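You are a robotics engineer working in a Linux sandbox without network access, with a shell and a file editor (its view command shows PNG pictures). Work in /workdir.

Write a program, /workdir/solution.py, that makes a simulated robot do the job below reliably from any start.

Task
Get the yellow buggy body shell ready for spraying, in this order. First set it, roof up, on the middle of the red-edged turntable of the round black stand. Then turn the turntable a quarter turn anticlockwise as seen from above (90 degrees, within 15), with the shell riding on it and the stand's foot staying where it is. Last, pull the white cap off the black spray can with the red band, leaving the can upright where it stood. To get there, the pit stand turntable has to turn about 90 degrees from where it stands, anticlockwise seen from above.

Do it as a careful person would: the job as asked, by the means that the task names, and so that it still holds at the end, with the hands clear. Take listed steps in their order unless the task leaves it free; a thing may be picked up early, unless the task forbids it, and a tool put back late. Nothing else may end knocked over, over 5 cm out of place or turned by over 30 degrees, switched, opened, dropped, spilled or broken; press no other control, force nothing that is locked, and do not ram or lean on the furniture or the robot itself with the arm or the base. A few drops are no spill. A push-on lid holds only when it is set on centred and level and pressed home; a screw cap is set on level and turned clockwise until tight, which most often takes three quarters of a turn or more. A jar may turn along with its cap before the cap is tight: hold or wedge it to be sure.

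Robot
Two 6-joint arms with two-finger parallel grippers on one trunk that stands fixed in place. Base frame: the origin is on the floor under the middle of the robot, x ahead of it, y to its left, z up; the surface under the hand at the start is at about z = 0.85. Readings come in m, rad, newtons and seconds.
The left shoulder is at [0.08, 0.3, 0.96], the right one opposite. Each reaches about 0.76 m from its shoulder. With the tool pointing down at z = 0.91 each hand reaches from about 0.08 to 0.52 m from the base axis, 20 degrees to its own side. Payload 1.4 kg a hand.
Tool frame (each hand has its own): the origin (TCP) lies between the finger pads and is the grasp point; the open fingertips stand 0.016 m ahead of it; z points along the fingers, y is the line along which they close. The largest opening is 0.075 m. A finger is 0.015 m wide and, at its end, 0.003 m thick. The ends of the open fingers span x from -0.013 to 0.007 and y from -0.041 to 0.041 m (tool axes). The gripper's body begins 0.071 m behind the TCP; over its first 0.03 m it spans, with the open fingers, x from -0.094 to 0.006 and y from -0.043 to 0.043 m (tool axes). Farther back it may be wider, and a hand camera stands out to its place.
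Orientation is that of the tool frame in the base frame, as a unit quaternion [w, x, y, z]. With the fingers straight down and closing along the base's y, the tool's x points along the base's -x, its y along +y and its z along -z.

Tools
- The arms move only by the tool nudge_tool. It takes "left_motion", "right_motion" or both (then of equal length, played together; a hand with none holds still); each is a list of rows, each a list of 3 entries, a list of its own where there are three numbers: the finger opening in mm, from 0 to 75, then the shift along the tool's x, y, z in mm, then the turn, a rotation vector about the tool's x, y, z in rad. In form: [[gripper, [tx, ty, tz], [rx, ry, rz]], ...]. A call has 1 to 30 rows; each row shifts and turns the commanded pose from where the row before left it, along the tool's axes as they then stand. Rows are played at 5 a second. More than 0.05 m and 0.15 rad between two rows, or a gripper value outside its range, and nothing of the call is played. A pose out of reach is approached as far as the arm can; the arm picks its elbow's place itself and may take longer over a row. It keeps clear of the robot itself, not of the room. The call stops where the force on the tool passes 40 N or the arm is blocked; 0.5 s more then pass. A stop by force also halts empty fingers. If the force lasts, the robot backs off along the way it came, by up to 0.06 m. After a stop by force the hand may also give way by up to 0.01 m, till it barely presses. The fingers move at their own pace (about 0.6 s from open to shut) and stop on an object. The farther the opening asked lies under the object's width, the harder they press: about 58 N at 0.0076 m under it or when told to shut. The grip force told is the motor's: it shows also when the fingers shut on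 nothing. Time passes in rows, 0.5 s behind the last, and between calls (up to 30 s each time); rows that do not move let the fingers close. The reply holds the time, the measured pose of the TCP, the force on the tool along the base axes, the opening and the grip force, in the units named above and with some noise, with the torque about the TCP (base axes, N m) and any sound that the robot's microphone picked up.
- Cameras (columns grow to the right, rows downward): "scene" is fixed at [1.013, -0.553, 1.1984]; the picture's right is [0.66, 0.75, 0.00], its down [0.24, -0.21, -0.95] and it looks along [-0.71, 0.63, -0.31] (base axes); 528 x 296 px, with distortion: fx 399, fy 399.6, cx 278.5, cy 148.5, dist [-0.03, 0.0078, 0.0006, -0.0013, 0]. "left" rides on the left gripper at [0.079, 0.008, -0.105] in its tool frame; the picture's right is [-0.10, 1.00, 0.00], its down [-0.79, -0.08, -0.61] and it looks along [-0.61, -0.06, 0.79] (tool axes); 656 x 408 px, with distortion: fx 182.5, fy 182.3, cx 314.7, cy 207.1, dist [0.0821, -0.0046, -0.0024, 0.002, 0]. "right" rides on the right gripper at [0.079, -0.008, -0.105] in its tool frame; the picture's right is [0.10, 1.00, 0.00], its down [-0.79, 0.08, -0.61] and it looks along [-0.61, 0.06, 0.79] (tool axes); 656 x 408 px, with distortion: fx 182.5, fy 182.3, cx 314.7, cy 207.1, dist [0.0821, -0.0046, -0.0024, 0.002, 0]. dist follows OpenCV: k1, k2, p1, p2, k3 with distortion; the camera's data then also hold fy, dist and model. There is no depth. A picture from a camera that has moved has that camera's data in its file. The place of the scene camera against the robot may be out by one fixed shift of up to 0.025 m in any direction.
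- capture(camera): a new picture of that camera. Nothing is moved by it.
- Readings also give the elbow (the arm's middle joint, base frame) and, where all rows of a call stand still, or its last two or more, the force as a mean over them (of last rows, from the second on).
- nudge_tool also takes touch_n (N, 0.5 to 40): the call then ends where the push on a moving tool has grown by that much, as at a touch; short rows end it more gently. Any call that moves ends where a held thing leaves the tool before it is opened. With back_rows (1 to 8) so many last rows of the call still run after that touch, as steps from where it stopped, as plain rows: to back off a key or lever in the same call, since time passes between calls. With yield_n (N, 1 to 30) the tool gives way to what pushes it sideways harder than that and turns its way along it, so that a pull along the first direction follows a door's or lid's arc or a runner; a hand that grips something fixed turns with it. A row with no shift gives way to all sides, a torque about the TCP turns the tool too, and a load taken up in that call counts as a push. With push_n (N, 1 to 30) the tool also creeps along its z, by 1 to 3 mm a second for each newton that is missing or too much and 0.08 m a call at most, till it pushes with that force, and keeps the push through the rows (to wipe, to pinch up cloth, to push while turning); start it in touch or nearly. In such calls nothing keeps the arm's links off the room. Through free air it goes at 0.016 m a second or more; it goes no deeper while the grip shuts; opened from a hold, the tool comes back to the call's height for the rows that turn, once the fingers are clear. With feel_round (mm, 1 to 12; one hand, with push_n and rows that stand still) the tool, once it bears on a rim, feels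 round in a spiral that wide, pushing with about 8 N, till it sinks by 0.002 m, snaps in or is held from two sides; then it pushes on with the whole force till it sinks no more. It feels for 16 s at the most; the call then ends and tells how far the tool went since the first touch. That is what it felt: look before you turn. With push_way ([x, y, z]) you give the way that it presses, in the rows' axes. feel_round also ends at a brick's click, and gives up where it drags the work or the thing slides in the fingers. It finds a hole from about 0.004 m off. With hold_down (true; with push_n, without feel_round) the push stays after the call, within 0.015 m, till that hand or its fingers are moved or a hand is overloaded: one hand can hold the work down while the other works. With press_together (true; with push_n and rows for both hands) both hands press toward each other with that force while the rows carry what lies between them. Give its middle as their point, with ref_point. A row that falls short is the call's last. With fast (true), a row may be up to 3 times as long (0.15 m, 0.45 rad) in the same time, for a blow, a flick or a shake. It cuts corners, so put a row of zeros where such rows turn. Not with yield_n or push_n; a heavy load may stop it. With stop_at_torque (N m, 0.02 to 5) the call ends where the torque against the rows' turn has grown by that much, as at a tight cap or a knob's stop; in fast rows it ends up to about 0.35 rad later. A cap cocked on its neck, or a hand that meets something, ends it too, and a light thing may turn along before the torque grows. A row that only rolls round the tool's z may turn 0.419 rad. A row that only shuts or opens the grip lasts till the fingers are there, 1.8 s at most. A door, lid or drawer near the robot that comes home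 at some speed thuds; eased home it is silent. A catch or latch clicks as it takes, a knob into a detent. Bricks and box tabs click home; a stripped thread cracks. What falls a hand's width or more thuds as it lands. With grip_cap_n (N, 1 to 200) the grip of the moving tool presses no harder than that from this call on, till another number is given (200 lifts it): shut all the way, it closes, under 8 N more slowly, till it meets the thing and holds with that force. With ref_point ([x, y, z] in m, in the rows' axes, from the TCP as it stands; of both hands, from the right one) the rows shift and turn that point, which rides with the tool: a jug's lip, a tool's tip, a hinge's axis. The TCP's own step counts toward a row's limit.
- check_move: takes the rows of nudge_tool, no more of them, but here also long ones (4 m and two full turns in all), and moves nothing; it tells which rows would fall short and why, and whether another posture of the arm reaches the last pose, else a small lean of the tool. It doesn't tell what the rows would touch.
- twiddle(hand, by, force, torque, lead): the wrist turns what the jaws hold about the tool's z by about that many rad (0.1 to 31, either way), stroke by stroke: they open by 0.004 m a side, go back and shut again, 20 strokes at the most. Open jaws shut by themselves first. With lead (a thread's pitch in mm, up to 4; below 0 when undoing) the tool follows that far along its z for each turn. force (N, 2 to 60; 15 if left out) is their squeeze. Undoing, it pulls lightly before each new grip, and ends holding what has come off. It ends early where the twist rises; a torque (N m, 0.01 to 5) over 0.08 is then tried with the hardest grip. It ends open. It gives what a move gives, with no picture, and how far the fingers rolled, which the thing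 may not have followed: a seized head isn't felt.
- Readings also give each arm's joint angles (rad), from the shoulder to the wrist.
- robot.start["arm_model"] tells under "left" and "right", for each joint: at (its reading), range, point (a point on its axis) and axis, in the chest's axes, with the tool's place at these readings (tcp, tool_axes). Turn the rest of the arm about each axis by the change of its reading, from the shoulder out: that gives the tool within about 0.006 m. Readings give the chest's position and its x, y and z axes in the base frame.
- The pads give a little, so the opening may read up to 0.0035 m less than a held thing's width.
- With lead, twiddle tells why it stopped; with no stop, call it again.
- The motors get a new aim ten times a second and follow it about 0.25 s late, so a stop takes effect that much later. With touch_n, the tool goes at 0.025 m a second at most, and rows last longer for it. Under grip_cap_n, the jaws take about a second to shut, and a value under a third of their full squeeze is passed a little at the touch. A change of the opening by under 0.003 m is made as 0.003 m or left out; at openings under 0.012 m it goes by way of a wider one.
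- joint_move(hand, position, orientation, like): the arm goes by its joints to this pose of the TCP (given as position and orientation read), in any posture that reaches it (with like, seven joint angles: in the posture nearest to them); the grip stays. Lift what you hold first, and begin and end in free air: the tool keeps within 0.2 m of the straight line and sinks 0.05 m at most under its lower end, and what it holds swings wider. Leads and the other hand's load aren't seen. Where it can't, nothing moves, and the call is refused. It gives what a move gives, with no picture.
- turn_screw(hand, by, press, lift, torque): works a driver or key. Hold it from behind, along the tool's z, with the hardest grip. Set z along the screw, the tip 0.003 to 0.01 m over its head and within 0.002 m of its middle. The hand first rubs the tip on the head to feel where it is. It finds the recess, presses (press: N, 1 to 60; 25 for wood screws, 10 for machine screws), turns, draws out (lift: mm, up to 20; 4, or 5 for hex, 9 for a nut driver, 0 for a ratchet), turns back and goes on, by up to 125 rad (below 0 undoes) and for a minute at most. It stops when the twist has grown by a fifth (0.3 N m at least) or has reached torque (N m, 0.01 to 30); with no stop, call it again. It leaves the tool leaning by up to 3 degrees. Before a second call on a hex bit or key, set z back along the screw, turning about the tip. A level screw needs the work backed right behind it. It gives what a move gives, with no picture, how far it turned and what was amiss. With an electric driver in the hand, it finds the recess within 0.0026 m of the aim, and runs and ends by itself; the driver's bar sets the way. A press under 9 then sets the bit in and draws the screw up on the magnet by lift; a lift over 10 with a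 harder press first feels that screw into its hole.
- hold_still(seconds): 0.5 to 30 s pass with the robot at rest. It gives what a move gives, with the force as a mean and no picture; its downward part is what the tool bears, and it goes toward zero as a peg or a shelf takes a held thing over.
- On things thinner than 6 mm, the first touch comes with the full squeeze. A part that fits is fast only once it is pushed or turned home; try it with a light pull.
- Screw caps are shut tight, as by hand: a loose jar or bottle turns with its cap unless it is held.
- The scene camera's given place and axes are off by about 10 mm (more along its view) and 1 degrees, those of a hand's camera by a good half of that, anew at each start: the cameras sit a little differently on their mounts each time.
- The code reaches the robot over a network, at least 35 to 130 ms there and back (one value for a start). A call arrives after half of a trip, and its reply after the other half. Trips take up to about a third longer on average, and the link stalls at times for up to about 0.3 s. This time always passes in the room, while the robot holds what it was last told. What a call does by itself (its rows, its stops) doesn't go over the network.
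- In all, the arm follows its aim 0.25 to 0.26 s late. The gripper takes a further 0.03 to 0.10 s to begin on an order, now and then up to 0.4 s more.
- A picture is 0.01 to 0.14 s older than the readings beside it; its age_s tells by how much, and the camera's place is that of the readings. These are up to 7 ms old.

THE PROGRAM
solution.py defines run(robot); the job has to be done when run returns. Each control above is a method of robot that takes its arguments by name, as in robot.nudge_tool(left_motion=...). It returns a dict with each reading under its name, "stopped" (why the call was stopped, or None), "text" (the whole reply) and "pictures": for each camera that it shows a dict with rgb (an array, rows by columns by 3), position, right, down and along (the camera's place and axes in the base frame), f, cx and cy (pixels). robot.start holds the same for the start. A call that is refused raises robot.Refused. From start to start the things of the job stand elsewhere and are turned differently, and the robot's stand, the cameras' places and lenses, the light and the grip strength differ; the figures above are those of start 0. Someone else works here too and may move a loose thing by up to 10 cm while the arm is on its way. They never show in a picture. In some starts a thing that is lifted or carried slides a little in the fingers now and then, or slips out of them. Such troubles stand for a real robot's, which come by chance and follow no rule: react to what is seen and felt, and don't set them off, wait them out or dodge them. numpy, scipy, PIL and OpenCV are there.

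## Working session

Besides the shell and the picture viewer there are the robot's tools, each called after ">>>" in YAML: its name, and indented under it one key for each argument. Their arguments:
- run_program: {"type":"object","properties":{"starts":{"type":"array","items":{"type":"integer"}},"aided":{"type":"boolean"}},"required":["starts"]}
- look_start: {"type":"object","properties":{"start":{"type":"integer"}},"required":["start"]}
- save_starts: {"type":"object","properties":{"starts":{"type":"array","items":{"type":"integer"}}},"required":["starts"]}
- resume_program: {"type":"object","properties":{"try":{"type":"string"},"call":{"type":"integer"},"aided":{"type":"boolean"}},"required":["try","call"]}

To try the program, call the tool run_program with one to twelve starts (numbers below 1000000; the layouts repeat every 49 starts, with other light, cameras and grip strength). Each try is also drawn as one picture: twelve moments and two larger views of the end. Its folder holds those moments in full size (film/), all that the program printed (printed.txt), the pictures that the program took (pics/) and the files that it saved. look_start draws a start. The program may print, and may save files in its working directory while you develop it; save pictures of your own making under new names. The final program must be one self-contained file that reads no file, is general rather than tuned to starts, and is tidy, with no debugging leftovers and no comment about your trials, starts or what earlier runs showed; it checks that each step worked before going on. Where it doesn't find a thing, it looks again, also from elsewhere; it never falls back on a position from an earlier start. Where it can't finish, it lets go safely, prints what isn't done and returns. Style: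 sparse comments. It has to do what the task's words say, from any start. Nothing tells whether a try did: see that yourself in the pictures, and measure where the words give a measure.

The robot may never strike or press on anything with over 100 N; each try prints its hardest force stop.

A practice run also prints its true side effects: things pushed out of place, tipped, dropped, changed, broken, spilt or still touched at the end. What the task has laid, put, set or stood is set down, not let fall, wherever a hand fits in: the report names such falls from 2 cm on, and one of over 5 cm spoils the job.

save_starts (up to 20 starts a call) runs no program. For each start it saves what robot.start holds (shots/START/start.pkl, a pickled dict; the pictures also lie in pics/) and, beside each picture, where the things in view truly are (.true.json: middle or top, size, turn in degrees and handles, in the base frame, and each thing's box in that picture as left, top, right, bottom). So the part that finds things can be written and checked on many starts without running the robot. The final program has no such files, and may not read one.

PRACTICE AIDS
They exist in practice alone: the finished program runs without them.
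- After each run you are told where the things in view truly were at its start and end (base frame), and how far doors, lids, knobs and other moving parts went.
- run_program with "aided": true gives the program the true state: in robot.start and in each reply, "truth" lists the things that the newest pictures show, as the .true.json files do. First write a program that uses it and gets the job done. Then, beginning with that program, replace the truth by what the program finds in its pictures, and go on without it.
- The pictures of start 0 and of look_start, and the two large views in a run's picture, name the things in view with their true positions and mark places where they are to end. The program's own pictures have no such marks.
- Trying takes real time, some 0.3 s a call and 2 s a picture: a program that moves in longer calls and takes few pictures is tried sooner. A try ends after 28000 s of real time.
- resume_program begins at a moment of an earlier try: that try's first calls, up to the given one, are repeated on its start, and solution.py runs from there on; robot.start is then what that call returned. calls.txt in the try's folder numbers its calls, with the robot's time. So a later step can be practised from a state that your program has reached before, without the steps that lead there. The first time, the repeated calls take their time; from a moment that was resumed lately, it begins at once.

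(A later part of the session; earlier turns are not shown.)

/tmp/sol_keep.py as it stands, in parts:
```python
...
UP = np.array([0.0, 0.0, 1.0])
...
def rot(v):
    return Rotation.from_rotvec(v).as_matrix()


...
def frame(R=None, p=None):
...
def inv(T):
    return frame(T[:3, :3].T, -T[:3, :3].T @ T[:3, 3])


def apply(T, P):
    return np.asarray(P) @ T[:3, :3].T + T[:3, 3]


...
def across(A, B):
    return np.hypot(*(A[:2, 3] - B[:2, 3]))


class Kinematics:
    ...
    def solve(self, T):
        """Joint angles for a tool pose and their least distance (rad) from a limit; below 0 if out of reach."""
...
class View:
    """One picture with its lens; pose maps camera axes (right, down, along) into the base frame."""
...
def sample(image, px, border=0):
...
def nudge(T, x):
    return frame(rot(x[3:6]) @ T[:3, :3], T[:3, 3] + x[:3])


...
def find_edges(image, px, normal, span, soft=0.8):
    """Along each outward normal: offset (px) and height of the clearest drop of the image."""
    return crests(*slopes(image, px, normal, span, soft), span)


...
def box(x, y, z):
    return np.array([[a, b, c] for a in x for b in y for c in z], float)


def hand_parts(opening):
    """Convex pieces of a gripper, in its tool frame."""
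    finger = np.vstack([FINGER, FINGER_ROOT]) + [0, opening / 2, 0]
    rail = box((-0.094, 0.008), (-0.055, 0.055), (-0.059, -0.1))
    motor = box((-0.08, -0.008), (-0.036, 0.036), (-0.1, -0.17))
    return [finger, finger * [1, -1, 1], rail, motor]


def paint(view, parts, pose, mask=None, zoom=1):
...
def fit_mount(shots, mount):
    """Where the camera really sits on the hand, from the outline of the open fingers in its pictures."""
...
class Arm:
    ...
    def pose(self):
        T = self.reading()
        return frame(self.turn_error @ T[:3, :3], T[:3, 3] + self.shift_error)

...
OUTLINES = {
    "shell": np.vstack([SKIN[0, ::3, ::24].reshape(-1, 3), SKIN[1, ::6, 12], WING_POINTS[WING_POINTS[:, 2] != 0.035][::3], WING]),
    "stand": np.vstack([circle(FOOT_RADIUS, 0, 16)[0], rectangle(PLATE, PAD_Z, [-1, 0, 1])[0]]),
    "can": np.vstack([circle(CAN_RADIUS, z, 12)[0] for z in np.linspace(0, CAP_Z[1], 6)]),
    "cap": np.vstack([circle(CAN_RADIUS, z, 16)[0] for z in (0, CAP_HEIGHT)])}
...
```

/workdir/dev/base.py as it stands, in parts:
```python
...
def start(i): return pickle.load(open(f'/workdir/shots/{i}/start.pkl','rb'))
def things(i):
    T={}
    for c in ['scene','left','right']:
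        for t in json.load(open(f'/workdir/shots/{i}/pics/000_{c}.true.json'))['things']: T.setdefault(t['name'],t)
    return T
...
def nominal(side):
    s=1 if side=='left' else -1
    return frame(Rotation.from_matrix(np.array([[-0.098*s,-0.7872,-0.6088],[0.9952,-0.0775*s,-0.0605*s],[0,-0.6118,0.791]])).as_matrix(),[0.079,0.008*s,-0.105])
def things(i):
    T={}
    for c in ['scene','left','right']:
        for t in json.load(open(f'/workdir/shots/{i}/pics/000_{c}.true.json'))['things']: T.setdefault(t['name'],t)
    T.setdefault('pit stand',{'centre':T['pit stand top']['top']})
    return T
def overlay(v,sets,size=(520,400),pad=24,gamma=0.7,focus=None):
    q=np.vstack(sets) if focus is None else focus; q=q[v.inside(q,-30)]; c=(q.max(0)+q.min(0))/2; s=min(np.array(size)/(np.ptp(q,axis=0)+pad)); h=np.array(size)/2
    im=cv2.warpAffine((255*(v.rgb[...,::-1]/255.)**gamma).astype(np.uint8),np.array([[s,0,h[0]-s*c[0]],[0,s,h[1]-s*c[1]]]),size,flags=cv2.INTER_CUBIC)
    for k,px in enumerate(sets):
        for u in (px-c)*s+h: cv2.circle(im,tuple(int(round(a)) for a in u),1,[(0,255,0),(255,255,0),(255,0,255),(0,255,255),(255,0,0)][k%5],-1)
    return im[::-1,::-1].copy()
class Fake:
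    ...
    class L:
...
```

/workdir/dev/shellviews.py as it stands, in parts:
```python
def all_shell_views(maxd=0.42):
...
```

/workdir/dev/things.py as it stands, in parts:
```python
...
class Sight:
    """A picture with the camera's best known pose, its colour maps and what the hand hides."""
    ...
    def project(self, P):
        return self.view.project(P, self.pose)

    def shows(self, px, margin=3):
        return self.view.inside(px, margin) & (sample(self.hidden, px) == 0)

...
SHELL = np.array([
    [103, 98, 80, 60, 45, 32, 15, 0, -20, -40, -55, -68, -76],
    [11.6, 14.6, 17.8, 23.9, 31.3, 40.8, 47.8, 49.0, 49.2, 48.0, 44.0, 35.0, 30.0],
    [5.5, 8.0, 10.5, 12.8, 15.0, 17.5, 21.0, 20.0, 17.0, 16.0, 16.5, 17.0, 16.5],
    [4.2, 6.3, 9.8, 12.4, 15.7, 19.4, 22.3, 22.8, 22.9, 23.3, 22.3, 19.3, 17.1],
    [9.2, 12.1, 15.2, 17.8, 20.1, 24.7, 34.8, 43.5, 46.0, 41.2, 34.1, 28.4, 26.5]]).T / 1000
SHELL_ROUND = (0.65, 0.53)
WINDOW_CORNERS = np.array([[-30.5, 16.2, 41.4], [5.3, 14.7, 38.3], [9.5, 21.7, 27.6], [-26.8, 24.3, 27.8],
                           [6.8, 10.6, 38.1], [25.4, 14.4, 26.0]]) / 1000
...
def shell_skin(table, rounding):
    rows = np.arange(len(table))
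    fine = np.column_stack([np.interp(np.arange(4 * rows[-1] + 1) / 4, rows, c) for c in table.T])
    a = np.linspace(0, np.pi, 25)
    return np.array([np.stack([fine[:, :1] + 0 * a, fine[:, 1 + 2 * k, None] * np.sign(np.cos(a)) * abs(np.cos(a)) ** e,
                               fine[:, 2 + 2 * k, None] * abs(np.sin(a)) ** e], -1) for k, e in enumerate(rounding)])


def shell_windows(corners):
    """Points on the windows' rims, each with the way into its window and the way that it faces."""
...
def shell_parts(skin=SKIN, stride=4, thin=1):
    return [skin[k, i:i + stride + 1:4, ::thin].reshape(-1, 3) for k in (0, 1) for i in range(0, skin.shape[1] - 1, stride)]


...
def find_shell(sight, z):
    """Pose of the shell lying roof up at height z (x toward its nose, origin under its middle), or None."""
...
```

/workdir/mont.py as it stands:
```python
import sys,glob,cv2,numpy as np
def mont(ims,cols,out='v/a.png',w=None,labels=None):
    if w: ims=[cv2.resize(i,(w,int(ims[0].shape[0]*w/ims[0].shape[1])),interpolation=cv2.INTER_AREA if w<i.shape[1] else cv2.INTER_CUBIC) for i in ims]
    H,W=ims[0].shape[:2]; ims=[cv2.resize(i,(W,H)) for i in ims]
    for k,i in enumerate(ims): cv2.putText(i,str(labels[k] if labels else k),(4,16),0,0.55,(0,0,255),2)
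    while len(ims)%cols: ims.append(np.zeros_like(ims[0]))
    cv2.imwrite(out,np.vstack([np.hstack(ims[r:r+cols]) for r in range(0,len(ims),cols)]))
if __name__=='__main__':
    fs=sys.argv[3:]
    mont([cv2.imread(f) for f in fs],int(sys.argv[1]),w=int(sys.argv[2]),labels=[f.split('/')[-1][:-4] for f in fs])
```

```bash
cd /workdir; cat dev/base.py dev/shellviews.py dev/shell_ba.py dev/t46.py dev/sv.py dev/t34.py; ls shots | head -70 | tr '\n' ' '
```

```text
import sys,pickle,json,glob,os,time
import numpy as np, cv2
from functools import partial
from itertools import product
from scipy.spatial.distance import cdist
from scipy.ndimage import gaussian_filter1d, binary_fill_holes
from scipy.spatial import cKDTree
sys.path.insert(0,'/workdir')
from mont import mont
for _f in ["kin","cam","weave","edges","hand","body","things","arm","bench","plan"]: exec(open(f'/workdir/dev/{_f}.py').read())
np.set_printoptions(precision=4,suppress=True,linewidth=200)
def start(i): return pickle.load(open(f'/workdir/shots/{i}/start.pkl','rb'))
def things(i):
    T={}
    for c in ['scene','left','right']:
        for t in json.load(open(f'/workdir/shots/{i}/pics/000_{c}.true.json'))['things']: T.setdefault(t['name'],t)
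    return T
def loadpic(f):
    d=json.load(open(f[:-4]+'.json')); d['rgb']=cv2.imread(f)[...,::-1].copy(); return d
def top(v,c,half=0.15,res=0.0005,z=0.85,pose=None):
    g=np.arange(-half,half,res); Y,X=np.meshgrid(c[1]-g,c[0]-g)
    return sample(v.rgb,v.project(np.dstack([X,Y,0*X+z]),pose))[...,::-1].copy()
def pose_of(r, side):
    w, x, y, z = r[side + "_orientation"]
    return frame(Rotation.from_quat([x, y, z, w]).as_matrix(), r[side + "_position"])
def nominal(side):
    s=1 if side=='left' else -1
    return frame(Rotation.from_matrix(np.array([[-0.098*s,-0.7872,-0.6088],[0.9952,-0.0775*s,-0.0605*s],[0,-0.6118,0.791]])).as_matrix(),[0.079,0.008*s,-0.105])
def things(i):
    T={}
    for c in ['scene','left','right']:
        for t in json.load(open(f'/workdir/shots/{i}/pics/000_{c}.true.json'))['things']: T.setdefault(t['name'],t)
    T.setdefault('pit stand',{'centre':T['pit stand top']['top']})
    return T
def overlay(v,sets,size=(520,400),pad=24,gamma=0.7,focus=None):
    q=np.vstack(sets) if focus is None else focus; q=q[v.inside(q,-30)]; c=(q.max(0)+q.min(0))/2; s=min(np.array(size)/(np.ptp(q,axis=0)+pad)); h=np.array(size)/2
    im=cv2.warpAffine((255*(v.rgb[...,::-1]/255.)**gamma).astype(np.uint8),np.array([[s,0,h[0]-s*c[0]],[0,s,h[1]-s*c[1]]]),size,flags=cv2.INTER_CUBIC)
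    for k,px in enumerate(sets):
        for u in (px-c)*s+h: cv2.circle(im,tuple(int(round(a)) for a in u),1,[(0,255,0),(255,255,0),(255,0,255),(0,255,255),(255,0,0)][k%5],-1)
    return im[::-1,::-1].copy()
class Fake:
    def __init__(s,i): s.start=start(i)
def world(i):
    r=Fake(i); latest=dict(r.start); L=Arm(r,'left',latest); R=Arm(r,'right',latest); L.other,R.other=R,L
    for A in (L,R): A.turn_error=np.eye(3); A.shift_error=np.zeros(3)
    t=things(i); B=Bench(); st=t['pit stand']['centre']
    B.things['stand']=lying([*st[:2],0],TABLE); B.things['can']=lying([*t['red spray paint can']['centre'][:2],0],TABLE)
    B.things['shell']=lying([*t['buggy body shell']['centre'][:2],np.radians(t['buggy body shell']['yaw']-90)],TABLE); B.left_end=st[1]+.39
    X,Y=B.cells[...,0]-st[0],B.cells[...,1]-st[1]
    rect=lambda x0,x1,y0,y1:(X>x0)&(X<x1)&(Y>y0)&(Y<y1)
    B.bare=rect(-.175,.3,-.65,.39)&~rect(.135,1,-.5,-.27)&~rect(.09,.16,-.04,.15)&~rect(.13,1,.17,1)&~rect(.18,1,-.14,-.085)
    for n in B.things: B.eyes[n]=B.things[n][:3,3]+[-.18,0,.2]; B.bare&=~B.footprint(n,.006,True)
    for A in (L,R): A.latest[A.side+'_position']=[.33,A.kin.base[1],1.11]
    return B,L,R
def sights(run):
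    d=glob.glob(f'/workdir/runs/{run}*')[0]; Z=pickle.load(open(d+'/sights.pkl','rb'))
    fs=[f for f in sorted(glob.glob(d+'/pics/*.png')) if 'scene' not in f and not os.path.basename(f).startswith('000')]
    class L:
        def __len__(s): return len(Z)
        def __getitem__(s,k):
            z=Z[k]; v=View(loadpic(fs[k])); si=Sight(v,z['pose'],cv2.dilate(paint(v,hand_parts(z['opening']),z['mount']),np.ones((7,7))),z['levelled']); si.z=z; return si
    return L()
def whole(si,sets=(),gamma=0.75):
    im=(255*(si.view.rgb[...,::-1]/255.)**gamma).astype(np.uint8).copy()
    for k,px in enumerate(sets):
        for u in px: cv2.circle(im,tuple(int(round(a)) for a in u),1,[(0,255,0),(255,255,0),(255,0,255),(0,255,255),(255,0,0)][k%5],-1)
    return im[::-1,::-1].copy()
def true_pose(si,name):
    t=si.z['truth']
    if name=='shell': t=t['buggy body shell']; return lying([*t['centre'][:2],np.radians(t['yaw']-90)],t['centre'][2]-.022)
    if name=='can': t=t['red spray paint can']; return lying([*t['centre'][:2],0],t['centre'][2]-.089)
    t=t['pit stand turntable']; return lying([*t['centre'][:2],np.radians(t['now'])],TABLE)
def all_shell_views(maxd=0.42):
    out=[]
    for d in sorted(glob.glob('runs/*/sights.pkl')):
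        run=d.split('/')[1]
        if run[:3]<'016': continue
        Z=sights(run); last=None
        for k in range(len(Z)):
            z=pickle.load(open(d,'rb'))[k]; t=z['truth'].get('buggy body shell')
            if not t or t['tilt']>5 or z['side']!='right': continue
            S=lying([*t['centre'][:2],np.radians(t['yaw']-90)],t['centre'][2]-.022)
            dist=np.linalg.norm(z['pose'][:3,3]-t['centre'])
            if dist>maxd or (last is not None and apart(last,inv(S)@z['pose'])[0]<.01): continue
            si=Sight(*[getattr(Z[k],a) for a in ('view','pose','hidden','levelled')])
            vis=si.shows(si.project(apply(S,SKIN[0,:,::24]))).mean()
            if vis<.55: continue
            last=inv(S)@z['pose']; held=.02<z['opening']<.06
            out.append(dict(n=f'{run[:3]}_{run[9:]}#{k}',si=si,S=S,held=held,vis=vis,dist=dist))
    return out
exec(open('dev/base.py').read())
exec(open('dev/shelldata.py').read())
D=[]; mounts={}
for n,v,pose,S in shell_views():
    st=int(n.split('_')[0])
    if st not in mounts: mounts[st]=fit_mount([(View(start(st)['pictures']['right']),.075)],nominal('right'))[0]
    if n.split('_')[1] in('007','009','011','000','004') : continue
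    hid=cv2.dilate(paint(v,hand_parts(.075),mounts[st]),np.ones((7,7)))
    D.append(dict(n=n,v=v,pose=pose,S=S,si=Sight(v,pose,hid),sig=[.012,.012,.0015,.006,.006,.008],x=np.zeros(6)))
for i in range(49):
    t=things(i)['buggy body shell']; S=frame(rotz(np.radians(t['yaw']-90)),[*t['centre'][:2],0.85]); v=View(start(i)['pictures']['scene'])
    if np.linalg.norm(S[:3,3]-v.pose[:3,3])<0.75:
        D.append(dict(n=f's{i}',v=v,pose=shifted(v.pose,[0,0,0]),S=S,si=Sight(v,v.pose),sig=[.02,.02,.02,.015,.015,.015],x=np.zeros(6)))
keep=[]
for d in D:
    t=time.time(); f=find_shell(d['si'])
    if f is None: print(d['n'],'none'); continue
    e=f[0][:3,3]-d['S'][:3,3]; ya=np.degrees(rotvec(f[0][:3,:3]@d['S'][:3,:3].T))
    if d['n'][0]!='s' or abs(ya[2])>5: print(d['n'],(e*1000).round(1),ya.round(1),'%.2f %.2f t%.1f'%(f[1],f[2],time.time()-t))
    if abs(ya[2])<15: d['x'][:3]=-e; keep.append(d)
D=keep; ST=SHELL[:,0]; TAB0=SHELL[:,1:]; WIN0=WINDOW_CORNERS
def unpack(p): return p[:52].reshape(13,4),p[52:54],p[54:].reshape(-1,3)
def allpts(p):
    T,e,W=unpack(p); return np.vstack([shell_skin(np.column_stack([ST,T]),e).reshape(-1,3),shell_windows(W)[0]])
def observe(d,p,span):
    T,e,W=unpack(p); d['si'].pose=nudge(d['pose'],d['x'])
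    o=shell_edges(d['si'],d['S'],span,shell_skin(np.column_stack([ST,T]),e),shell_windows(W))
    return o if o else (np.zeros(0,int),)*4
p0=np.r_[TAB0.ravel(),SHELL_ROUND,WIN0.ravel()]; p=p0.copy()
proj=lambda d,P,x:d['v'].project(P,inv(d['S'])@nudge(d['pose'],x))
for d in D:
    for span in (6,5,4):
        k,goal,n,w=observe(d,p,span); P=allpts(p)[k]
        if len(k): d['x'],r=fit_step(lambda x:proj(d,P,x),d['x'],goal,n,w,d['sig'],span/3)
for it in range(6):
    P0=allpts(p); dP=np.array([(allpts(p+1e-5*e)-P0) for e in np.eye(len(p))])
    N=len(p)+6*len(D); H=np.zeros((N,N)); b=np.zeros(N); rr=[]
    for j,d in enumerate(D):
        k,goal,n,w=observe(d,p,6 if it<3 else 4)
        if not len(k): continue
        f=lambda P,x:((proj(d,P,x)-goal)*n).sum(-1)
        r=f(P0[k],d['x']); J=np.column_stack([((f(P0[k]+dP[:,k],d['x'])-r)/1e-5).T]+[(f(P0[k],d['x']+1e-5*e)-r)/1e-5 for e in np.eye(6)])
        w=w/(1+(r/(2.5 if it<3 else 1.3))**2)**2/2; rr.append(np.abs(r[w>.02])); d['r']=np.median(np.abs(r))
        ix=np.r_[np.arange(len(p)),len(p)+6*j+np.arange(6)]; H[np.ix_(ix,ix)]+=(J.T*w)@J; b[ix]+=(J.T*w)@r
    pr=1/np.r_[[.003]*52,.2,.2,[.005]*18,np.concatenate([d['sig'] for d in D])]**2
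    cur=np.r_[p-p0,np.concatenate([d['x'] for d in D])]; Pm=np.diag(pr)
    Dm=np.zeros((48,N)); Dm[np.arange(48),np.arange(48)]=1; Dm[np.arange(48),np.arange(48)+4]=-1; Pm+=Dm.T@Dm/.0015**2
    st=-np.linalg.solve(H+Pm,b+Pm@cur); p=p+st[:len(p)]
    for j,d in enumerate(D): d['x']=d['x']+st[len(p)+6*j:][:6]
    print(it,np.median(np.concatenate(rr)))
T,e,W=unpack(p); print(np.column_stack([ST,T]).T.round(4)*1000,e,W.round(4)*1000,sep='\n')
for s in ['0_','7_','45_','37_','s']:
    X=np.array([d['x'] for d in D if d['n'].startswith(s)]); print(s,(X.mean(0)*1000).round(1),(X.std(0)*1000).round(1))
pickle.dump(p,open('dev/shellp.pkl','wb'))
ims=[]
for d in [D[i] for i in (0,3,5,8,12,16,22,27,33,40,44,48)]:
    k,goal,n,w=observe(d,p,4); q=proj(d,allpts(p)[k],d['x']); c=(q.max(0)+q.min(0))/2; s=400/(np.ptp(q,axis=0).max()+30)
    im=cv2.warpAffine(d['v'].rgb[...,::-1],np.array([[s,0,200-s*c[0]],[0,s,150-s*c[1]]]),(400,300),flags=cv2.INTER_CUBIC)
    for u in (q-c)*s+[200,150]: cv2.circle(im,tuple(int(round(a)) for a in u),1,(0,0,255),-1)
    ims.append(im)
mont(ims,4)
exec(open('dev/base.py').read()); exec(open('dev/shellviews.py').read())
D=all_shell_views(); print(len(D))
ims=[];L=[]
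for d in D:
    if d['n'] in sys.argv[1:]:
        si=d['si']; F=find_shell(si,d['S'][2,3]); F=d['S'] if F is None else F
        ims.append(overlay(si.view,[si.project(apply(T,OUTLINES['shell'])) for T in (d['S'],F)],size=(780,520),pad=30,gamma=.85)); L.append(d['n'])
print([d['n'] for d in D])
mont(ims,2,labels=L,w=780)
exec(open('dev/base.py').read())
run,name=sys.argv[1:3]; Z=sights(run); ks=[int(a) for a in sys.argv[3:]]; ims=[]
for k in ks:
    si=Z[k]
    try: sets=[si.project(apply(true_pose(si,n),OUTLINES[n])) for n in name.split(',') if n!='-']
    except KeyError: sets=[]
    ims.append(whole(si,sets))
mont(ims,2 if len(ks)<7 else 3,labels=ks,w=780 if len(ks)<7 else 560)
exec(open('dev/base.py').read())
deg=lambda a:int(round(np.degrees(a)))
def way(B,R,S,P):
    pl=resting_places(B,R,P,np.pi/2); c=plan_carry(B,R,S,pl)
    if c or not pl: return c,''
    d=plan_drag(B,R,S,pl)
    if d is None: return None,''
    sk=wrap(2*(heading_of(d[0])-yaw(S)))/2
    M=d[-1]@inv(d[0])@S@frame(p=[-.012,0,0])@frame(rotz(sk))@frame(p=[.012,0,0])
    return plan_carry(B,R,M,pl),f"DRAG skew {deg(sk)} tilt {deg(tilt_of(d[0]))} {(d[-1]-d[0])[:2,3].round(2)} {deg(heading_of(d[0]))}>{deg(heading_of(d[-1]))} "
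for i in map(int,sys.argv[1:]):
    B,L,R=world(i); t0=time.time(); P=B.things['stand']; S=B.things['shell']; C=home=B.things['can']
    c,line=way(B,R,S,P); line=f'{i} '+line
    if not c:
        del B.things['can']; c,l=way(B,R,S,P); line+=l
        if not c: print(i,'NO WAY',flush=True); continue
        H,D=c; k,path=plan_push(B,R,P,D,np.pi/2); B.things['can']=C
        balls=np.vstack([sweep(D,P,np.pi/2),R.balls(D@H,OPEN)]+[R.balls(T,0) for T in path])
        C=next(M for M in can_shifts(B,C) if B.things_gap(balls,can=M,shell=None,stand=None)>0.02 and can_holds(B,L,C,M)); B.things['can']=C
        line+=f'CLEAR {(C-home)[:2,3].round(3)} '
    H,D=c; k,path=plan_push(B,R,P,D,np.pi/2)
    line+=f"tilt {deg(tilt_of(H))} D {deg(yaw(D))} gap {B.things_gap(sweep(D,P,np.pi/2),shell=None,stand=None)*1000:.0f} push {k:.1f} t{deg(tilt_of(path[0]))} {deg(heading_of(path[0]))}>{deg(heading_of(path[-1]))}"
    B.things['shell']=P@frame(rotz(np.pi/2))@inv(P)@D; B.things['stand']=P@frame(rotz(np.pi/2))
    line+=f" home {1000*B.things_gap(outline('can',home),can=None):.0f}"
    u=plan_uncap(B,L,R,C,home)
    if u is None:
        for M in can_shifts(B,C):
            u=plan_uncap(B,L,R,M,home,1.3)
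            if u: line+=f' | SHIFT {(M-C)[:2,3].round(3)}'; C=M; break
    line+=f" | L {deg(heading_of(u[0]))} R {deg(heading_of(u[1]))} t{deg(tilt_of(u[1]))} g{1000*ball_gap(L.balls(C@u[0],.075),R.balls(C@u[1],.075)):.0f}" if u else ' | NO UNCAP'
    print(line,f'{time.time()-t0:.0f}s',flush=True)
0 1 10 11 12 13 14 15 16 17 18 19 2 20 21 22 23 24 25 26 27 28 29 3 30 31 32 33 34 35 36 37 38 39 4 40 41 42 43 44 45 46 47 48 49 5 50 51 52 53 54 55 56 57 58 59 6 7 8 9 
```

```bash
cd /workdir; cat > dev/t47.py <<'E'
exec(open('dev/base.py').read()); exec(open('dev/shellviews.py').read())
D=all_shell_views(); print(len(D))
for d in D:
    e=apply(inv(d['S']),d['si'].pose[:3,3]); d['az']=np.degrees(np.arctan2(e[1],e[0])); d['el']=np.degrees(np.arctan2(e[2],np.hypot(*e[:2])))
    print(d['n'],'az %.0f el %.0f d %.2f vis %.2f'%(d['az'],d['el'],d['dist'],d['vis']),'held' if d['held'] else '', 'z %.3f'%d['S'][2,3])
pickle.dump([dict(n=d['n'],view=d['si'].view,pose=d['si'].pose,hidden=d['si'].hidden,S=d['S'],held=d['held'],az=d['az'],el=d['el'],dist=d['dist']) for d in D],open('dev/sv2.pkl','wb'))
E
python3 dev/t47.py
```

```text
53
016_4#5 az 6 el 46 d 0.40 vis 1.00  z 0.850
016_4#8 az 43 el 38 d 0.20 vis 1.00  z 0.850
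016_4#9 az 6 el 41 d 0.16 vis 0.69  z 0.850
016_4#10 az 2 el 28 d 0.13 vis 0.81 held z 0.912
016_4#11 az 1 el 24 d 0.14 vis 0.85 held z 0.928
016_4#12 az -23 el 28 d 0.22 vis 1.00  z 0.902
016_4#13 az -71 el 15 d 0.22 vis 1.00  z 0.902
016_4#14 az -121 el 30 d 0.24 vis 1.00  z 0.902
017_4#4 az 42 el 38 d 0.20 vis 1.00  z 0.850
017_4#5 az 7 el 42 d 0.16 vis 0.65  z 0.850
017_4#6 az 6 el 28 d 0.14 vis 0.83 held z 0.908
017_4#7 az 4 el 23 d 0.14 vis 0.86 held z 0.928
020_23#7 az -123 el 39 d 0.22 vis 1.00  z 0.850
020_23#8 az -178 el 31 d 0.16 vis 0.87  z 0.850
020_23#9 az -178 el 19 d 0.15 vis 1.00 held z 0.851
020_23#12 az 153 el 41 d 0.22 vis 1.00  z 0.902
020_23#13 az 105 el 15 d 0.22 vis 1.00  z 0.902
020_23#14 az 62 el 40 d 0.26 vis 1.00  z 0.902
020_23#21 az 74 el 4 d 0.27 vis 0.89  z 0.902
020_4#5 az 41 el 38 d 0.20 vis 1.00  z 0.850
020_4#6 az 6 el 41 d 0.16 vis 0.67  z 0.850
020_4#7 az 6 el 26 d 0.14 vis 0.83 held z 0.851
020_4#9 az 4 el 22 d 0.14 vis 0.87 held z 0.930
020_4#10 az -47 el 36 d 0.20 vis 1.00  z 0.902
020_4#11 az -76 el 15 d 0.22 vis 1.00  z 0.902
020_4#12 az -123 el 30 d 0.24 vis 1.00  z 0.902
020_4#17 az -164 el 7 d 0.25 vis 0.80  z 0.902
020_6#1 az 115 el 43 d 0.42 vis 0.80  z 0.850
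020_6#7 az 132 el 38 d 0.21 vis 1.00  z 0.850
020_6#8 az -175 el 33 d 0.16 vis 0.94  z 0.850
020_6#9 az -175 el 20 d 0.15 vis 1.00 held z 0.851
020_6#11 az -177 el 24 d 0.14 vis 1.00 held z 0.925
020_6#12 az 153 el 41 d 0.22 vis 1.00  z 0.902
020_6#13 az 105 el 14 d 0.22 vis 1.00  z 0.902
020_6#14 az 56 el 19 d 0.21 vis 1.00  z 0.902
020_6#15 az 104 el 12 d 0.22 vis 1.00  z 0.902
020_6#16 az 69 el 32 d 0.21 vis 1.00  z 0.902
020_6#27 az 79 el 5 d 0.26 vis 0.94  z 0.902
021_17#4 az 173 el 36 d 0.21 vis 1.00  z 0.850
021_17#8 az 175 el 34 d 0.21 vis 1.00  z 0.850
021_17#10 az 173 el 34 d 0.22 vis 1.00  z 0.850
021_7#1 az 20 el 46 d 0.40 vis 1.00  z 0.850
021_7#4 az 71 el 43 d 0.21 vis 1.00  z 0.850
021_7#5 az 0 el 41 d 0.14 vis 0.57  z 0.850
021_7#6 az -1 el 27 d 0.12 vis 0.77 held z 0.851
021_7#9 az -23 el 16 d 0.25 vis 1.00  z 0.902
021_7#10 az 19 el 25 d 0.22 vis 1.00  z 0.902
021_7#11 az -79 el 13 d 0.20 vis 1.00  z 0.902
021_7#12 az -120 el 14 d 0.25 vis 1.00  z 0.902
021_8#4 az -87 el 44 d 0.19 vis 0.98  z 0.850
021_8#7 az -77 el 42 d 0.20 vis 1.00  z 0.850
021_8#10 az -79 el 38 d 0.23 vis 1.00  z 0.850
021_8#13 az -80 el 39 d 0.19 vis 1.00  z 0.850
```

```bash
cd /workdir; cat > dev/t48.py <<'E'
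exec(open('dev/base.py').read())
D=pickle.load(open('dev/sv2.pkl','rb')); ims=[];L=[]
for d in D:
    if d['n'] in sys.argv[1:]:
        v=d['view']; q=v.project(apply(d['S'],OUTLINES['shell']),d['pose'])
        ims.append(overlay(v,[q[:0]],size=(780,400),pad=20,gamma=.85,focus=q)); L.append(d['n']+' az%.0f el%.0f'%(d['az'],d['el']))
mont(ims,2,labels=L,w=780)
E
python3 dev/t48.py '020_23#21' '020_4#11' '020_23#8' '020_6#9' '021_8#4' '020_6#7' '020_23#12' '020_4#17'
```

```text
(no output)
```

View /workdir/v/a.png

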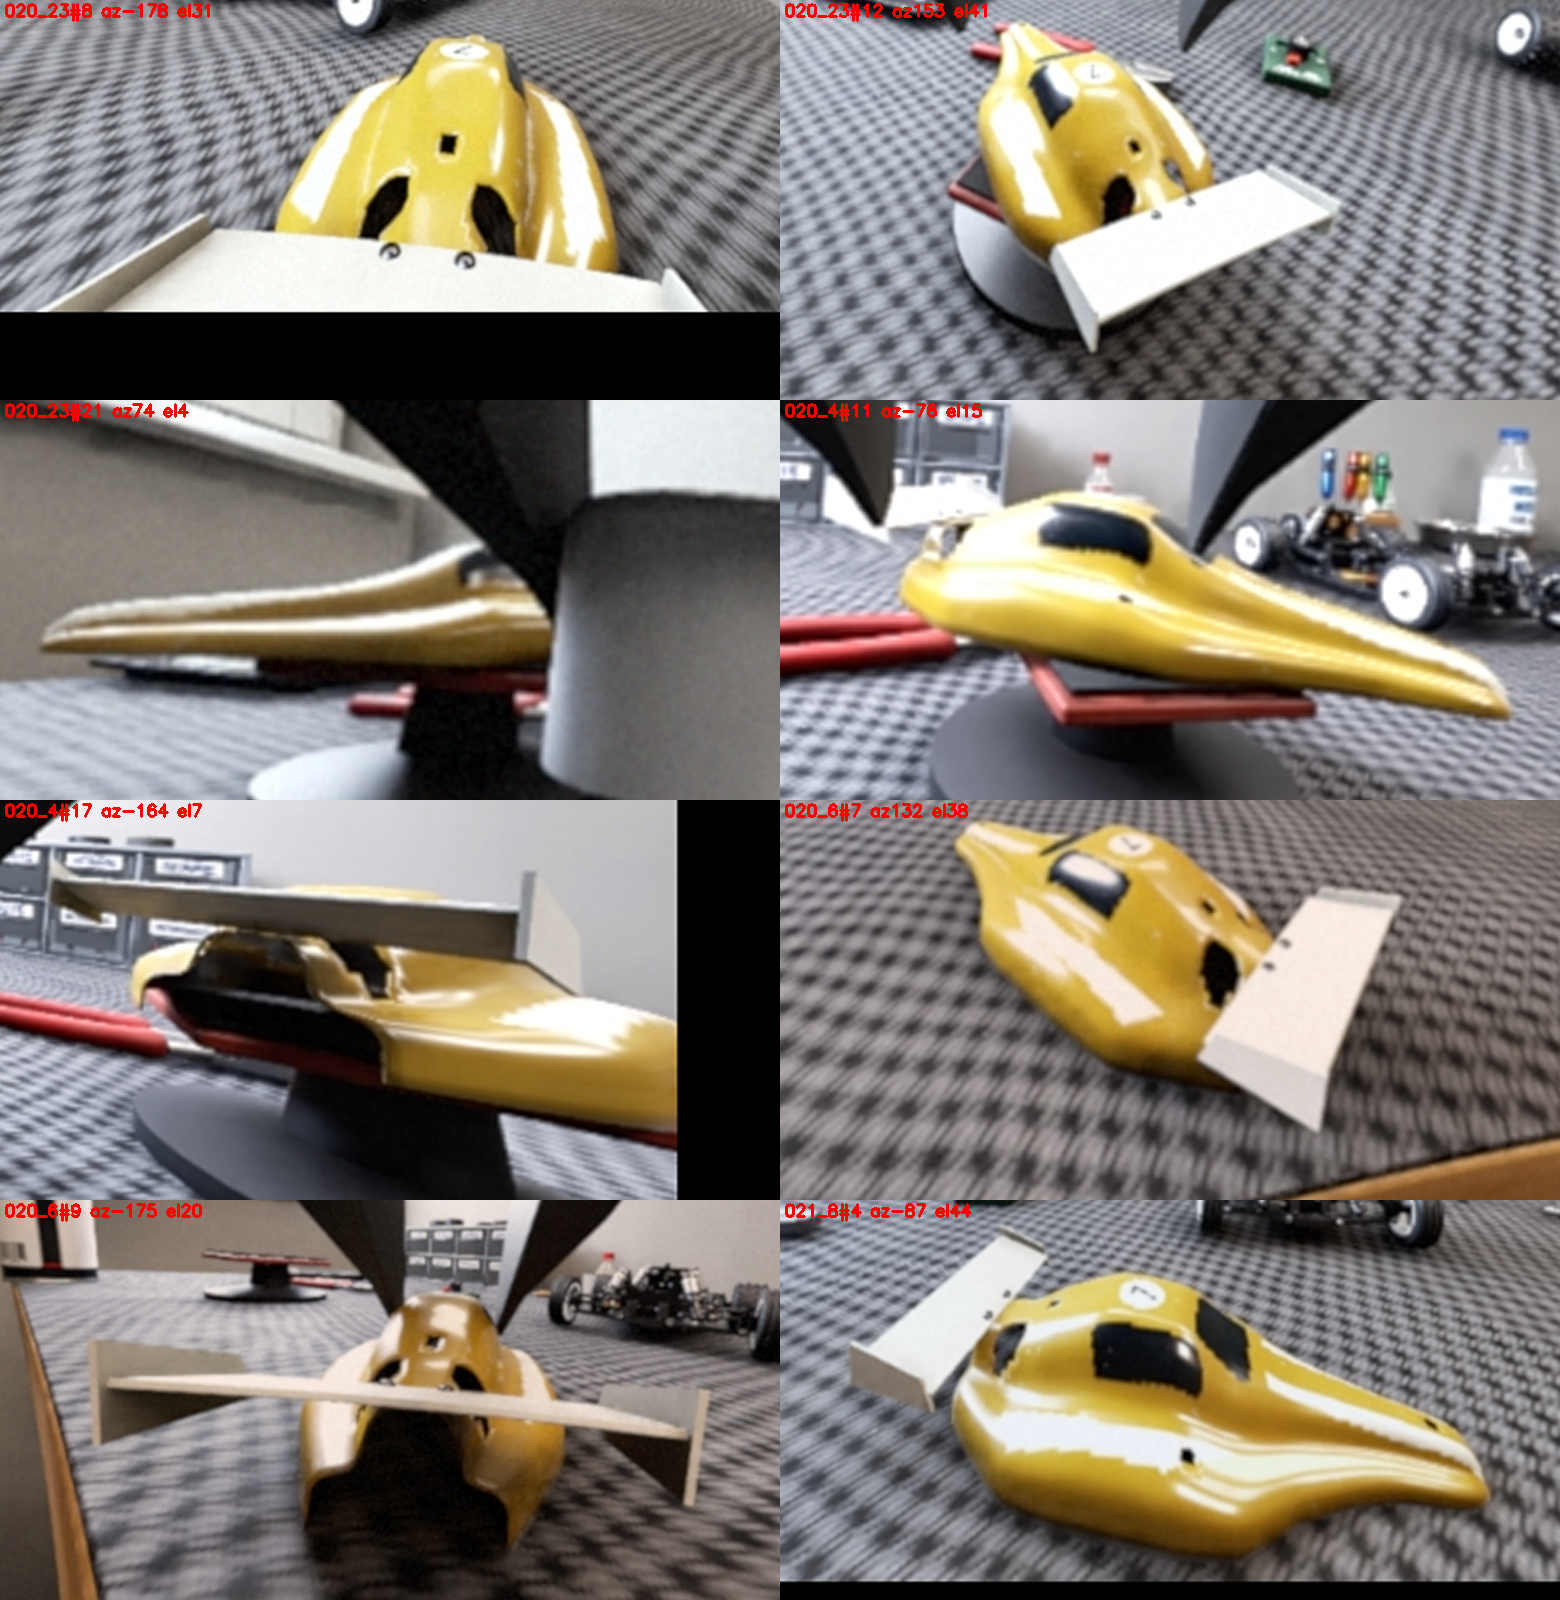

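```bash
cd /workdir; python3 - <<'E'
exec(open('dev/base.py').read())
for i in (0,4,8): print(things(i)['buggy body shell'])
print(open('dev/shelldata.py').read())
D=pickle.load(open('dev/sv.pkl','rb')); print(type(D),len(D))
E
```

```text
{'name': 'buggy body shell', 'centre': [0.542, -0.24, 0.872], 'size': [0.098, 0.207, 0.044], 'yaw': -157.0, 'tilt': 0, 'foot_top_z': [0.85, 0.895], 'box': [175, 198, 273, 257]}
{'name': 'buggy body shell', 'centre': [0.627, -0.279, 0.872], 'size': [0.098, 0.207, 0.044], 'yaw': -90.0, 'tilt': 0, 'foot_top_z': [0.85, 0.895], 'box': [228, 224, 362, 278]}
{'name': 'buggy body shell', 'centre': [0.631, -0.327, 0.872], 'size': [0.098, 0.207, 0.044], 'yaw': -7.0, 'tilt': 0, 'foot_top_z': [0.85, 0.895], 'box': [289, 180, 317, 219]}
def shell_views():
    if os.path.exists('dev/sv.pkl'): return [(n,View(p),a,b) for n,p,a,b in pickle.load(open('dev/sv.pkl','rb'))]
    out=[]
    for d,st in [('005_start0',0),('006_start7',7),('006_start45',45),('006_start37',37)]:
        t=things(st)['buggy body shell']; S=frame(rotz(np.radians(t['yaw']-90)),[*t['centre'][:2],0.85])
        for f in sorted(glob.glob(f'runs/{d}/pics/*right.png')):
            p=loadpic(f); v=View(p); pose,area,_=level(v,v.pose)
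            c=apply(S,[0,0,.02])
            if np.linalg.norm(c-pose[:3,3])<0.27 and v.inside(v.project(c,pose)) and area>0.03: out.append((f'{st}_{f[-13:-10]}',p,pose,S))
    pickle.dump(out,open('dev/sv.pkl','wb')); return shell_views()

<class 'list'> 44
```

```bash
cd /workdir; cat > dev/ba2.py <<'E'
exec(open('dev/base.py').read())
D=pickle.load(open('dev/sv2.pkl','rb'))
for d in D: d['si']=Sight(d['view'],d['pose'],d['hidden']); d['sig']=[.012,.012,.0015,.006,.006,.008] if not d['held'] else [.012,.012,.004,.04,.04,.02]
mounts={}
for n,p,pose,S in pickle.load(open('dev/sv.pkl','rb')):
    st=int(n.split('_')[0]); v=View(p)
    if st not in mounts: mounts[st]=fit_mount([(View(start(st)['pictures']['right']),.075)],nominal('right'))[0]
    if n.split('_')[1] in('007','009','011','000','004') : continue
    hid=cv2.dilate(paint(v,hand_parts(.075),mounts[st]),np.ones((7,7)))
    e=apply(inv(S),pose[:3,3])
    D.append(dict(n=n,view=v,pose=pose,S=S,held=False,si=Sight(v,pose,hid),sig=[.012,.012,.0015,.006,.006,.008],az=np.degrees(np.arctan2(e[1],e[0])),el=np.degrees(np.arctan2(e[2],np.hypot(*e[:2]))),dist=np.linalg.norm(e)))
D=[d for d in D if d['dist']<.3 and d['el']>10]
for d in D:
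    d['x']=np.zeros(6); im=cv2.GaussianBlur(d['view'].rgb.astype(np.float32),(0,0),.5)
    lo=im.min(2); d['si'].white=np.clip(lo/np.percentile(lo[d['si'].hidden==0],80)-.6,0,1).astype(np.float32)
    F=find_shell(d['si'],d['S'][2,3])
    if F is not None and across(F,d['S'])<.03 and not d['held']: d['x'][:2]=(d['S']-F)[:2,3]
pickle.dump(D,open('dev/sv3.pkl','wb')); print(len(D),[(d['n'],round(d['az']),round(d['el'])) for d in D[40:]])
E
python3 - <<'E'
import re
s=open('/workdir/dev/ba2.py').read()
open('/workdir/dev/ba2.py','w').write(s.replace("pickle.dump(D,open('dev/sv3.pkl','wb'))","pickle.dump([{**d,'si':None,'view':d['view'].__dict__,'hidden':d['si'].hidden} for d in D],open('dev/sv3.pkl','wb'))"))
E
python3 dev/ba2.py
```

```text
88 [('021_7#10', 19, 25), ('021_7#11', -79, 13), ('021_7#12', -120, 14), ('021_8#4', -87, 44), ('021_8#7', -77, 42), ('021_8#10', -79, 38), ('021_8#13', -80, 39), ('0_010', 71, 53), ('0_012', 71, 47), ('0_015', 71, 62), ('0_020', 25, 58), ('0_022', -5, 65), ('0_026', 118, 60), ('0_028', 148, 67), ('0_031', 70, 41), ('0_034', 33, 44), ('0_041', 43, 31), ('7_018', -35, 58), ('7_023', -6, 58), ('7_027', 24, 59), ('7_032', 54, 60), ('7_037', 85, 59), ('7_042', 113, 57), ('7_048', -38, 37), ('7_053', -8, 38), ('7_058', 22, 37), ('7_062', 52, 37), ('7_067', 82, 37), ('45_018', 129, 53), ('45_023', 157, 57), ('45_027', -173, 57), ('45_032', -143, 58), ('45_037', -111, 58), ('45_042', 128, 33), ('45_047', 158, 35), ('45_051', -172, 35), ('45_056', -142, 35), ('37_018', -156, 59), ('37_023', -127, 60), ('37_027', -96, 59), ('37_032', -67, 61), ('37_037', -37, 61), ('37_042', -6, 60), ('37_048', -156, 38), ('37_053', -127, 38), ('37_058', -96, 38), ('37_062', -66, 38), ('37_067', -36, 38)]
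```

```bash
cd /workdir; cat > dev/ba3.py <<'E'
exec(open('dev/base.py').read())
def load():
    D=pickle.load(open('dev/sv3.pkl','rb'))
    for d in D:
        v=View.__new__(View); v.__dict__.update(d['view']); d['view']=v; d['si']=si=Sight(v,d['pose'],d['hidden'])
        lo=cv2.GaussianBlur(v.rgb.astype(np.float32),(0,0),.5).min(2); si.white=np.clip(lo/np.percentile(lo[si.hidden==0],80)-.6,0,1).astype(np.float32)
    return D
def wing_parts(w):
    x0,z0,pitch,chord,half,a,b,c,d=w
    T=frame(rot([0,pitch*10,0]),[x0,0,z0])
    return [apply(T,P) for P in (box((-chord,chord),(-half,half),(-.0006,.0006)),box((a,b),(half-.001,half),(c,d)),box((a,b),(.001-half,-half),(c,d)))]
WE=[(i,j) for i in range(8) for j in range(i+1,8) if bin(i^j).count('1')==1]
def wing_pts(w):
    u=np.linspace(0,1,24)[:,None]
    return np.vstack([P[i]+(P[j]-P[i])*u for P in wing_parts(w) for i,j in WE])
def rims(W,R):
    a=shell_windows(W); t=np.arange(10)*np.pi/5; o=np.column_stack([np.cos(t),np.sin(t),0*t]); c=np.array([R[0],0,R[1]])
    b=np.array([c+o*R[2]+UP*(o[:,:1]*R[3]),np.cross(UP,o)*.01,c+0*o,UP+0*o])
    return np.concatenate([a,b],1)
def unpack(p):
    st=SHELL[:,0].copy(); st[0]=p[0]; st[-1]=p[1]
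    return dict(skin=shell_skin(np.column_stack([st,p[2:54].reshape(13,4)]),p[54:56]*100),win=rims(p[56:74].reshape(-1,3),p[74:78]),wing=p[78:87],bias=p[87:90]*1000)
def allpts(p):
    m=unpack(p); return np.vstack([m['skin'].reshape(-1,3),m['win'][0],wing_pts(m['wing'])])
def silhouette(view,parts,P,C):
    mask=paint(view,parts,C,zoom=2)
    rim=np.concatenate([c[::8,0] for c in cv2.findContours(mask,cv2.RETR_EXTERNAL,cv2.CHAIN_APPROX_NONE)[0]]+[np.zeros((1,2),int)])
    soft=cv2.GaussianBlur(mask.astype(np.float32),(0,0),3)
    n=-np.column_stack([g[rim[:,1],rim[:,0]] for g in np.gradient(soft)[::-1]]); n/=np.linalg.norm(n,axis=1,keepdims=True)+1e-9
    px=view.project(P,C); k=cKDTree(px).query((rim+.5)/2-.5,5)[1]; k=k[np.arange(len(k)),(px[k]*n[:,None]).sum(-1).argmax(1)]
    return k,px[k],n,cv2.dilate(mask[::2,::2],np.ones((5,5)))
def observe(d,m,span,pose=None):
    si=d['si']; view=si.view; C=inv(d['S'])@(nudge(d['pose'],d['x']) if pose is None else pose)
    P=m['skin'].reshape(-1,3); k,px,n,hull=silhouette(view,shell_parts(m['skin']),P,C)
    k2,px2,n2,wing=silhouette(view,wing_parts(m['wing']),wing_pts(m['wing']),C)
    ok=si.shows(px,5)&(sample(wing,px)==0)&(P[k,0]>-.07)
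    W,along,middle,facing=m['win']; wx=view.project(W,C); wn=(view.project(W+.01*along,C)-wx)[:,::-1]*[1,-1]
    wn*=np.sign(((view.project(middle,C)-wx)*wn).sum(1))[:,None]/(np.linalg.norm(wn,axis=1,keepdims=True)+1e-9)
    look=C[:3,3]-W; lit=((look*facing).sum(1)>.4*np.linalg.norm(look,axis=1))&si.shows(wx,5)&(sample(wing,wx)==0)
    ok2=si.shows(px2,5)&((sample(hull,px2)==0)|(C[0,3]<-.07))
    out=[]
    for kind,(kk,q,nn,im) in enumerate([(k[ok],px[ok],n[ok],si.yellow),(len(P)+np.flatnonzero(lit),wx[lit],wn[lit],si.yellow),(len(P)+len(W)+k2[ok2],px2[ok2],n2[ok2],si.white)]):
        if len(kk):
            e,h=find_edges(im,q,nn,span,1.0); out.append((kk,q+nn*e[:,None],nn,np.clip(h/.5,0,1)**2,np.full(len(kk),kind)))
    return [np.concatenate(a) for a in zip(*out)]
p0=np.r_[.1035,-.076,SHELL[:,1:].ravel(),np.array(SHELL_ROUND)/100,WINDOW_CORNERS.ravel(),-.014,.0435,.008,0,-.087,.034,.025,.0145,.048,-.015,.015,-.008,.005,0,0,0]
sig=np.r_[.0005,.004,[.006]*52,.003,.003,[.006]*18,.005,.002,.003,.001,.004,.004,.02,.004,.003,.004,.004,.004,.004,.001,.001,.001]
proj=lambda d,P,x:d['view'].project(P,inv(d['S'])@nudge(d['pose'],x))
def show(D,p,names,span=4):
    ims=[];L=[]; m=unpack(p); P=allpts(p)
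    for d in D:
        if d['n'] in names:
            k,goal,n,w,kind=observe(d,m,span); q=proj(d,P[k],d['x'])
            ims.append(overlay(d['view'],[q[kind==j] for j in range(3)],size=(780,440),pad=20,gamma=.85)); L.append(d['n'])
    mont(ims,2,labels=L,w=780)
if __name__=='__main__' and sys.argv[1:2]==['fit']:
    D=load(); p=p0.copy()
    if os.path.exists('dev/ba3.pkl') and 'cont' in sys.argv:
        p,X=pickle.load(open('dev/ba3.pkl','rb'))
        for d,x in zip(D,X): d['x']=x
    for it,span in enumerate([10,10,8,8,6,6,5,4,4,4] if 'cont' not in sys.argv else [7,6,5,4,4,4]):
        m=unpack(p); P0=allpts(p); dP=np.array([(allpts(p+1e-5*e)-P0) for e in np.eye(len(p))])
        N=len(p)+6*len(D); H=np.zeros((N,N)); b=np.zeros(N); rr=[]
        for j,d in enumerate(D):
            k,goal,n,w,kind=observe(d,m,span)
            f=lambda P,x:((proj(d,P,x)-goal)*n).sum(-1)+m['bias'][kind]
            r=f(P0[k],d['x']); J=np.column_stack([((f(P0[k]+dP[:,k],d['x'])-r)/1e-5).T]+[(f(P0[k],d['x']+1e-5*e)-r)/1e-5 for e in np.eye(6)])
            J[:,87:90]=1000*np.eye(3)[kind]
            rr.append(np.column_stack([abs(r),kind])[w>.2]); w=w/(1+(r/(.35*span))**2)**2/2; d['r']=np.median(np.abs(r))
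            ix=np.r_[np.arange(len(p)),len(p)+6*j+np.arange(6)]; H[np.ix_(ix,ix)]+=(J.T*w)@J; b[ix]+=(J.T*w)@r
        pr=1/np.r_[sig,np.concatenate([d['sig'] for d in D])]**2
        cur=np.r_[p-p0,np.concatenate([d['x'] for d in D])]; Pm=np.diag(pr)
        Dm=np.zeros((48,N)); Dm[np.arange(48),2+np.arange(48)]=1; Dm[np.arange(48),np.arange(48)+6]=-1; Pm+=Dm.T@Dm/.0015**2
        st=-np.linalg.solve(H+Pm,b+Pm@cur); p=p+st[:len(p)]
        for j,d in enumerate(D): d['x']=d['x']+st[len(p)+6*j:][:6]
        rr=np.vstack(rr); print(it,[np.median(rr[rr[:,1]==j,0]).round(2) for j in range(3)],flush=True)
    pickle.dump((p,[d['x'] for d in D]),open('dev/ba3.pkl','wb'))
    print((p[:2]*1000).round(1),(p[2:54].reshape(13,4).T*1000).round(1),p[54:56]*100,(p[56:74].reshape(-1,3)*1000).round(1),(p[74:78]*1000).round(1),(p[78:87]*1000).round(1),p[87:]*1000,sep='\n')
    print('wing bounds',np.vstack(wing_parts(p[78:87])).min(0),np.vstack(wing_parts(p[78:87])).max(0))
    show(D,p,['020_4#11','020_23#8','020_6#9','021_8#4','020_6#7','020_23#12','020_4#6','020_4#7'])
E
time python3 dev/ba3.py fit
```

```text
0 [np.float64(1.15), np.float64(1.0), np.float64(2.68)]
1 [np.float64(0.77), np.float64(0.59), np.float64(1.06)]
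2 [np.float64(0.68), np.float64(0.5), np.float64(0.44)]
3 [np.float64(0.69), np.float64(0.47), np.float64(0.34)]
4 [np.float64(0.63), np.float64(0.45), np.float64(0.28)]
5 [np.float64(0.61), np.float64(0.44), np.float64(0.26)]
6 [np.float64(0.6), np.float64(0.43), np.float64(0.24)]
7 [np.float64(0.56), np.float64(0.41), np.float64(0.23)]
8 [np.float64(0.55), np.float64(0.38), np.float64(0.22)]
9 [np.float64(0.53), np.float64(0.34), np.float64(0.22)]
[104.3 -76. ]
[[10.1 14.4 17.8 23.9 31.1 40.  47.5 49.  49.3 48.4 43.7 34.8 29.9]
 [ 0.6  3.   4.2  4.8  5.5  7.5 10.4 12.8 12.5 10.1  8.1  8.9  8.9]
 [ 6.6 10.3 14.3 15.1 16.6 18.9 20.4 18.1 18.  18.2 18.2 16.2 14.2]
 [ 4.9  6.5  8.8 12.5 15.7 21.5 32.6 41.4 44.8 39.4 31.9 26.1 24.3]]
[0.0766 0.2805]
[[-31.6  16.2  41.8]
 [  5.7  14.6  37.7]
 [  9.6  22.6  27.1]
 [-27.8  24.9  27.3]
 [  5.4  11.   38.4]
 [ 25.1  15.5  26.2]]
[-16.9  43.   10.   -0.7]
[-88.9  32.7  34.   13.8  43.3 -14.5  10.3  -5.1   4.6]
[ 0.3208  0.9022 -0.0684]
wing bounds [-0.1042 -0.0433  0.0245] [-0.0757  0.0433  0.0419]
real	0m37.081s
user	0m59.388s
sys	0m5.106s
```

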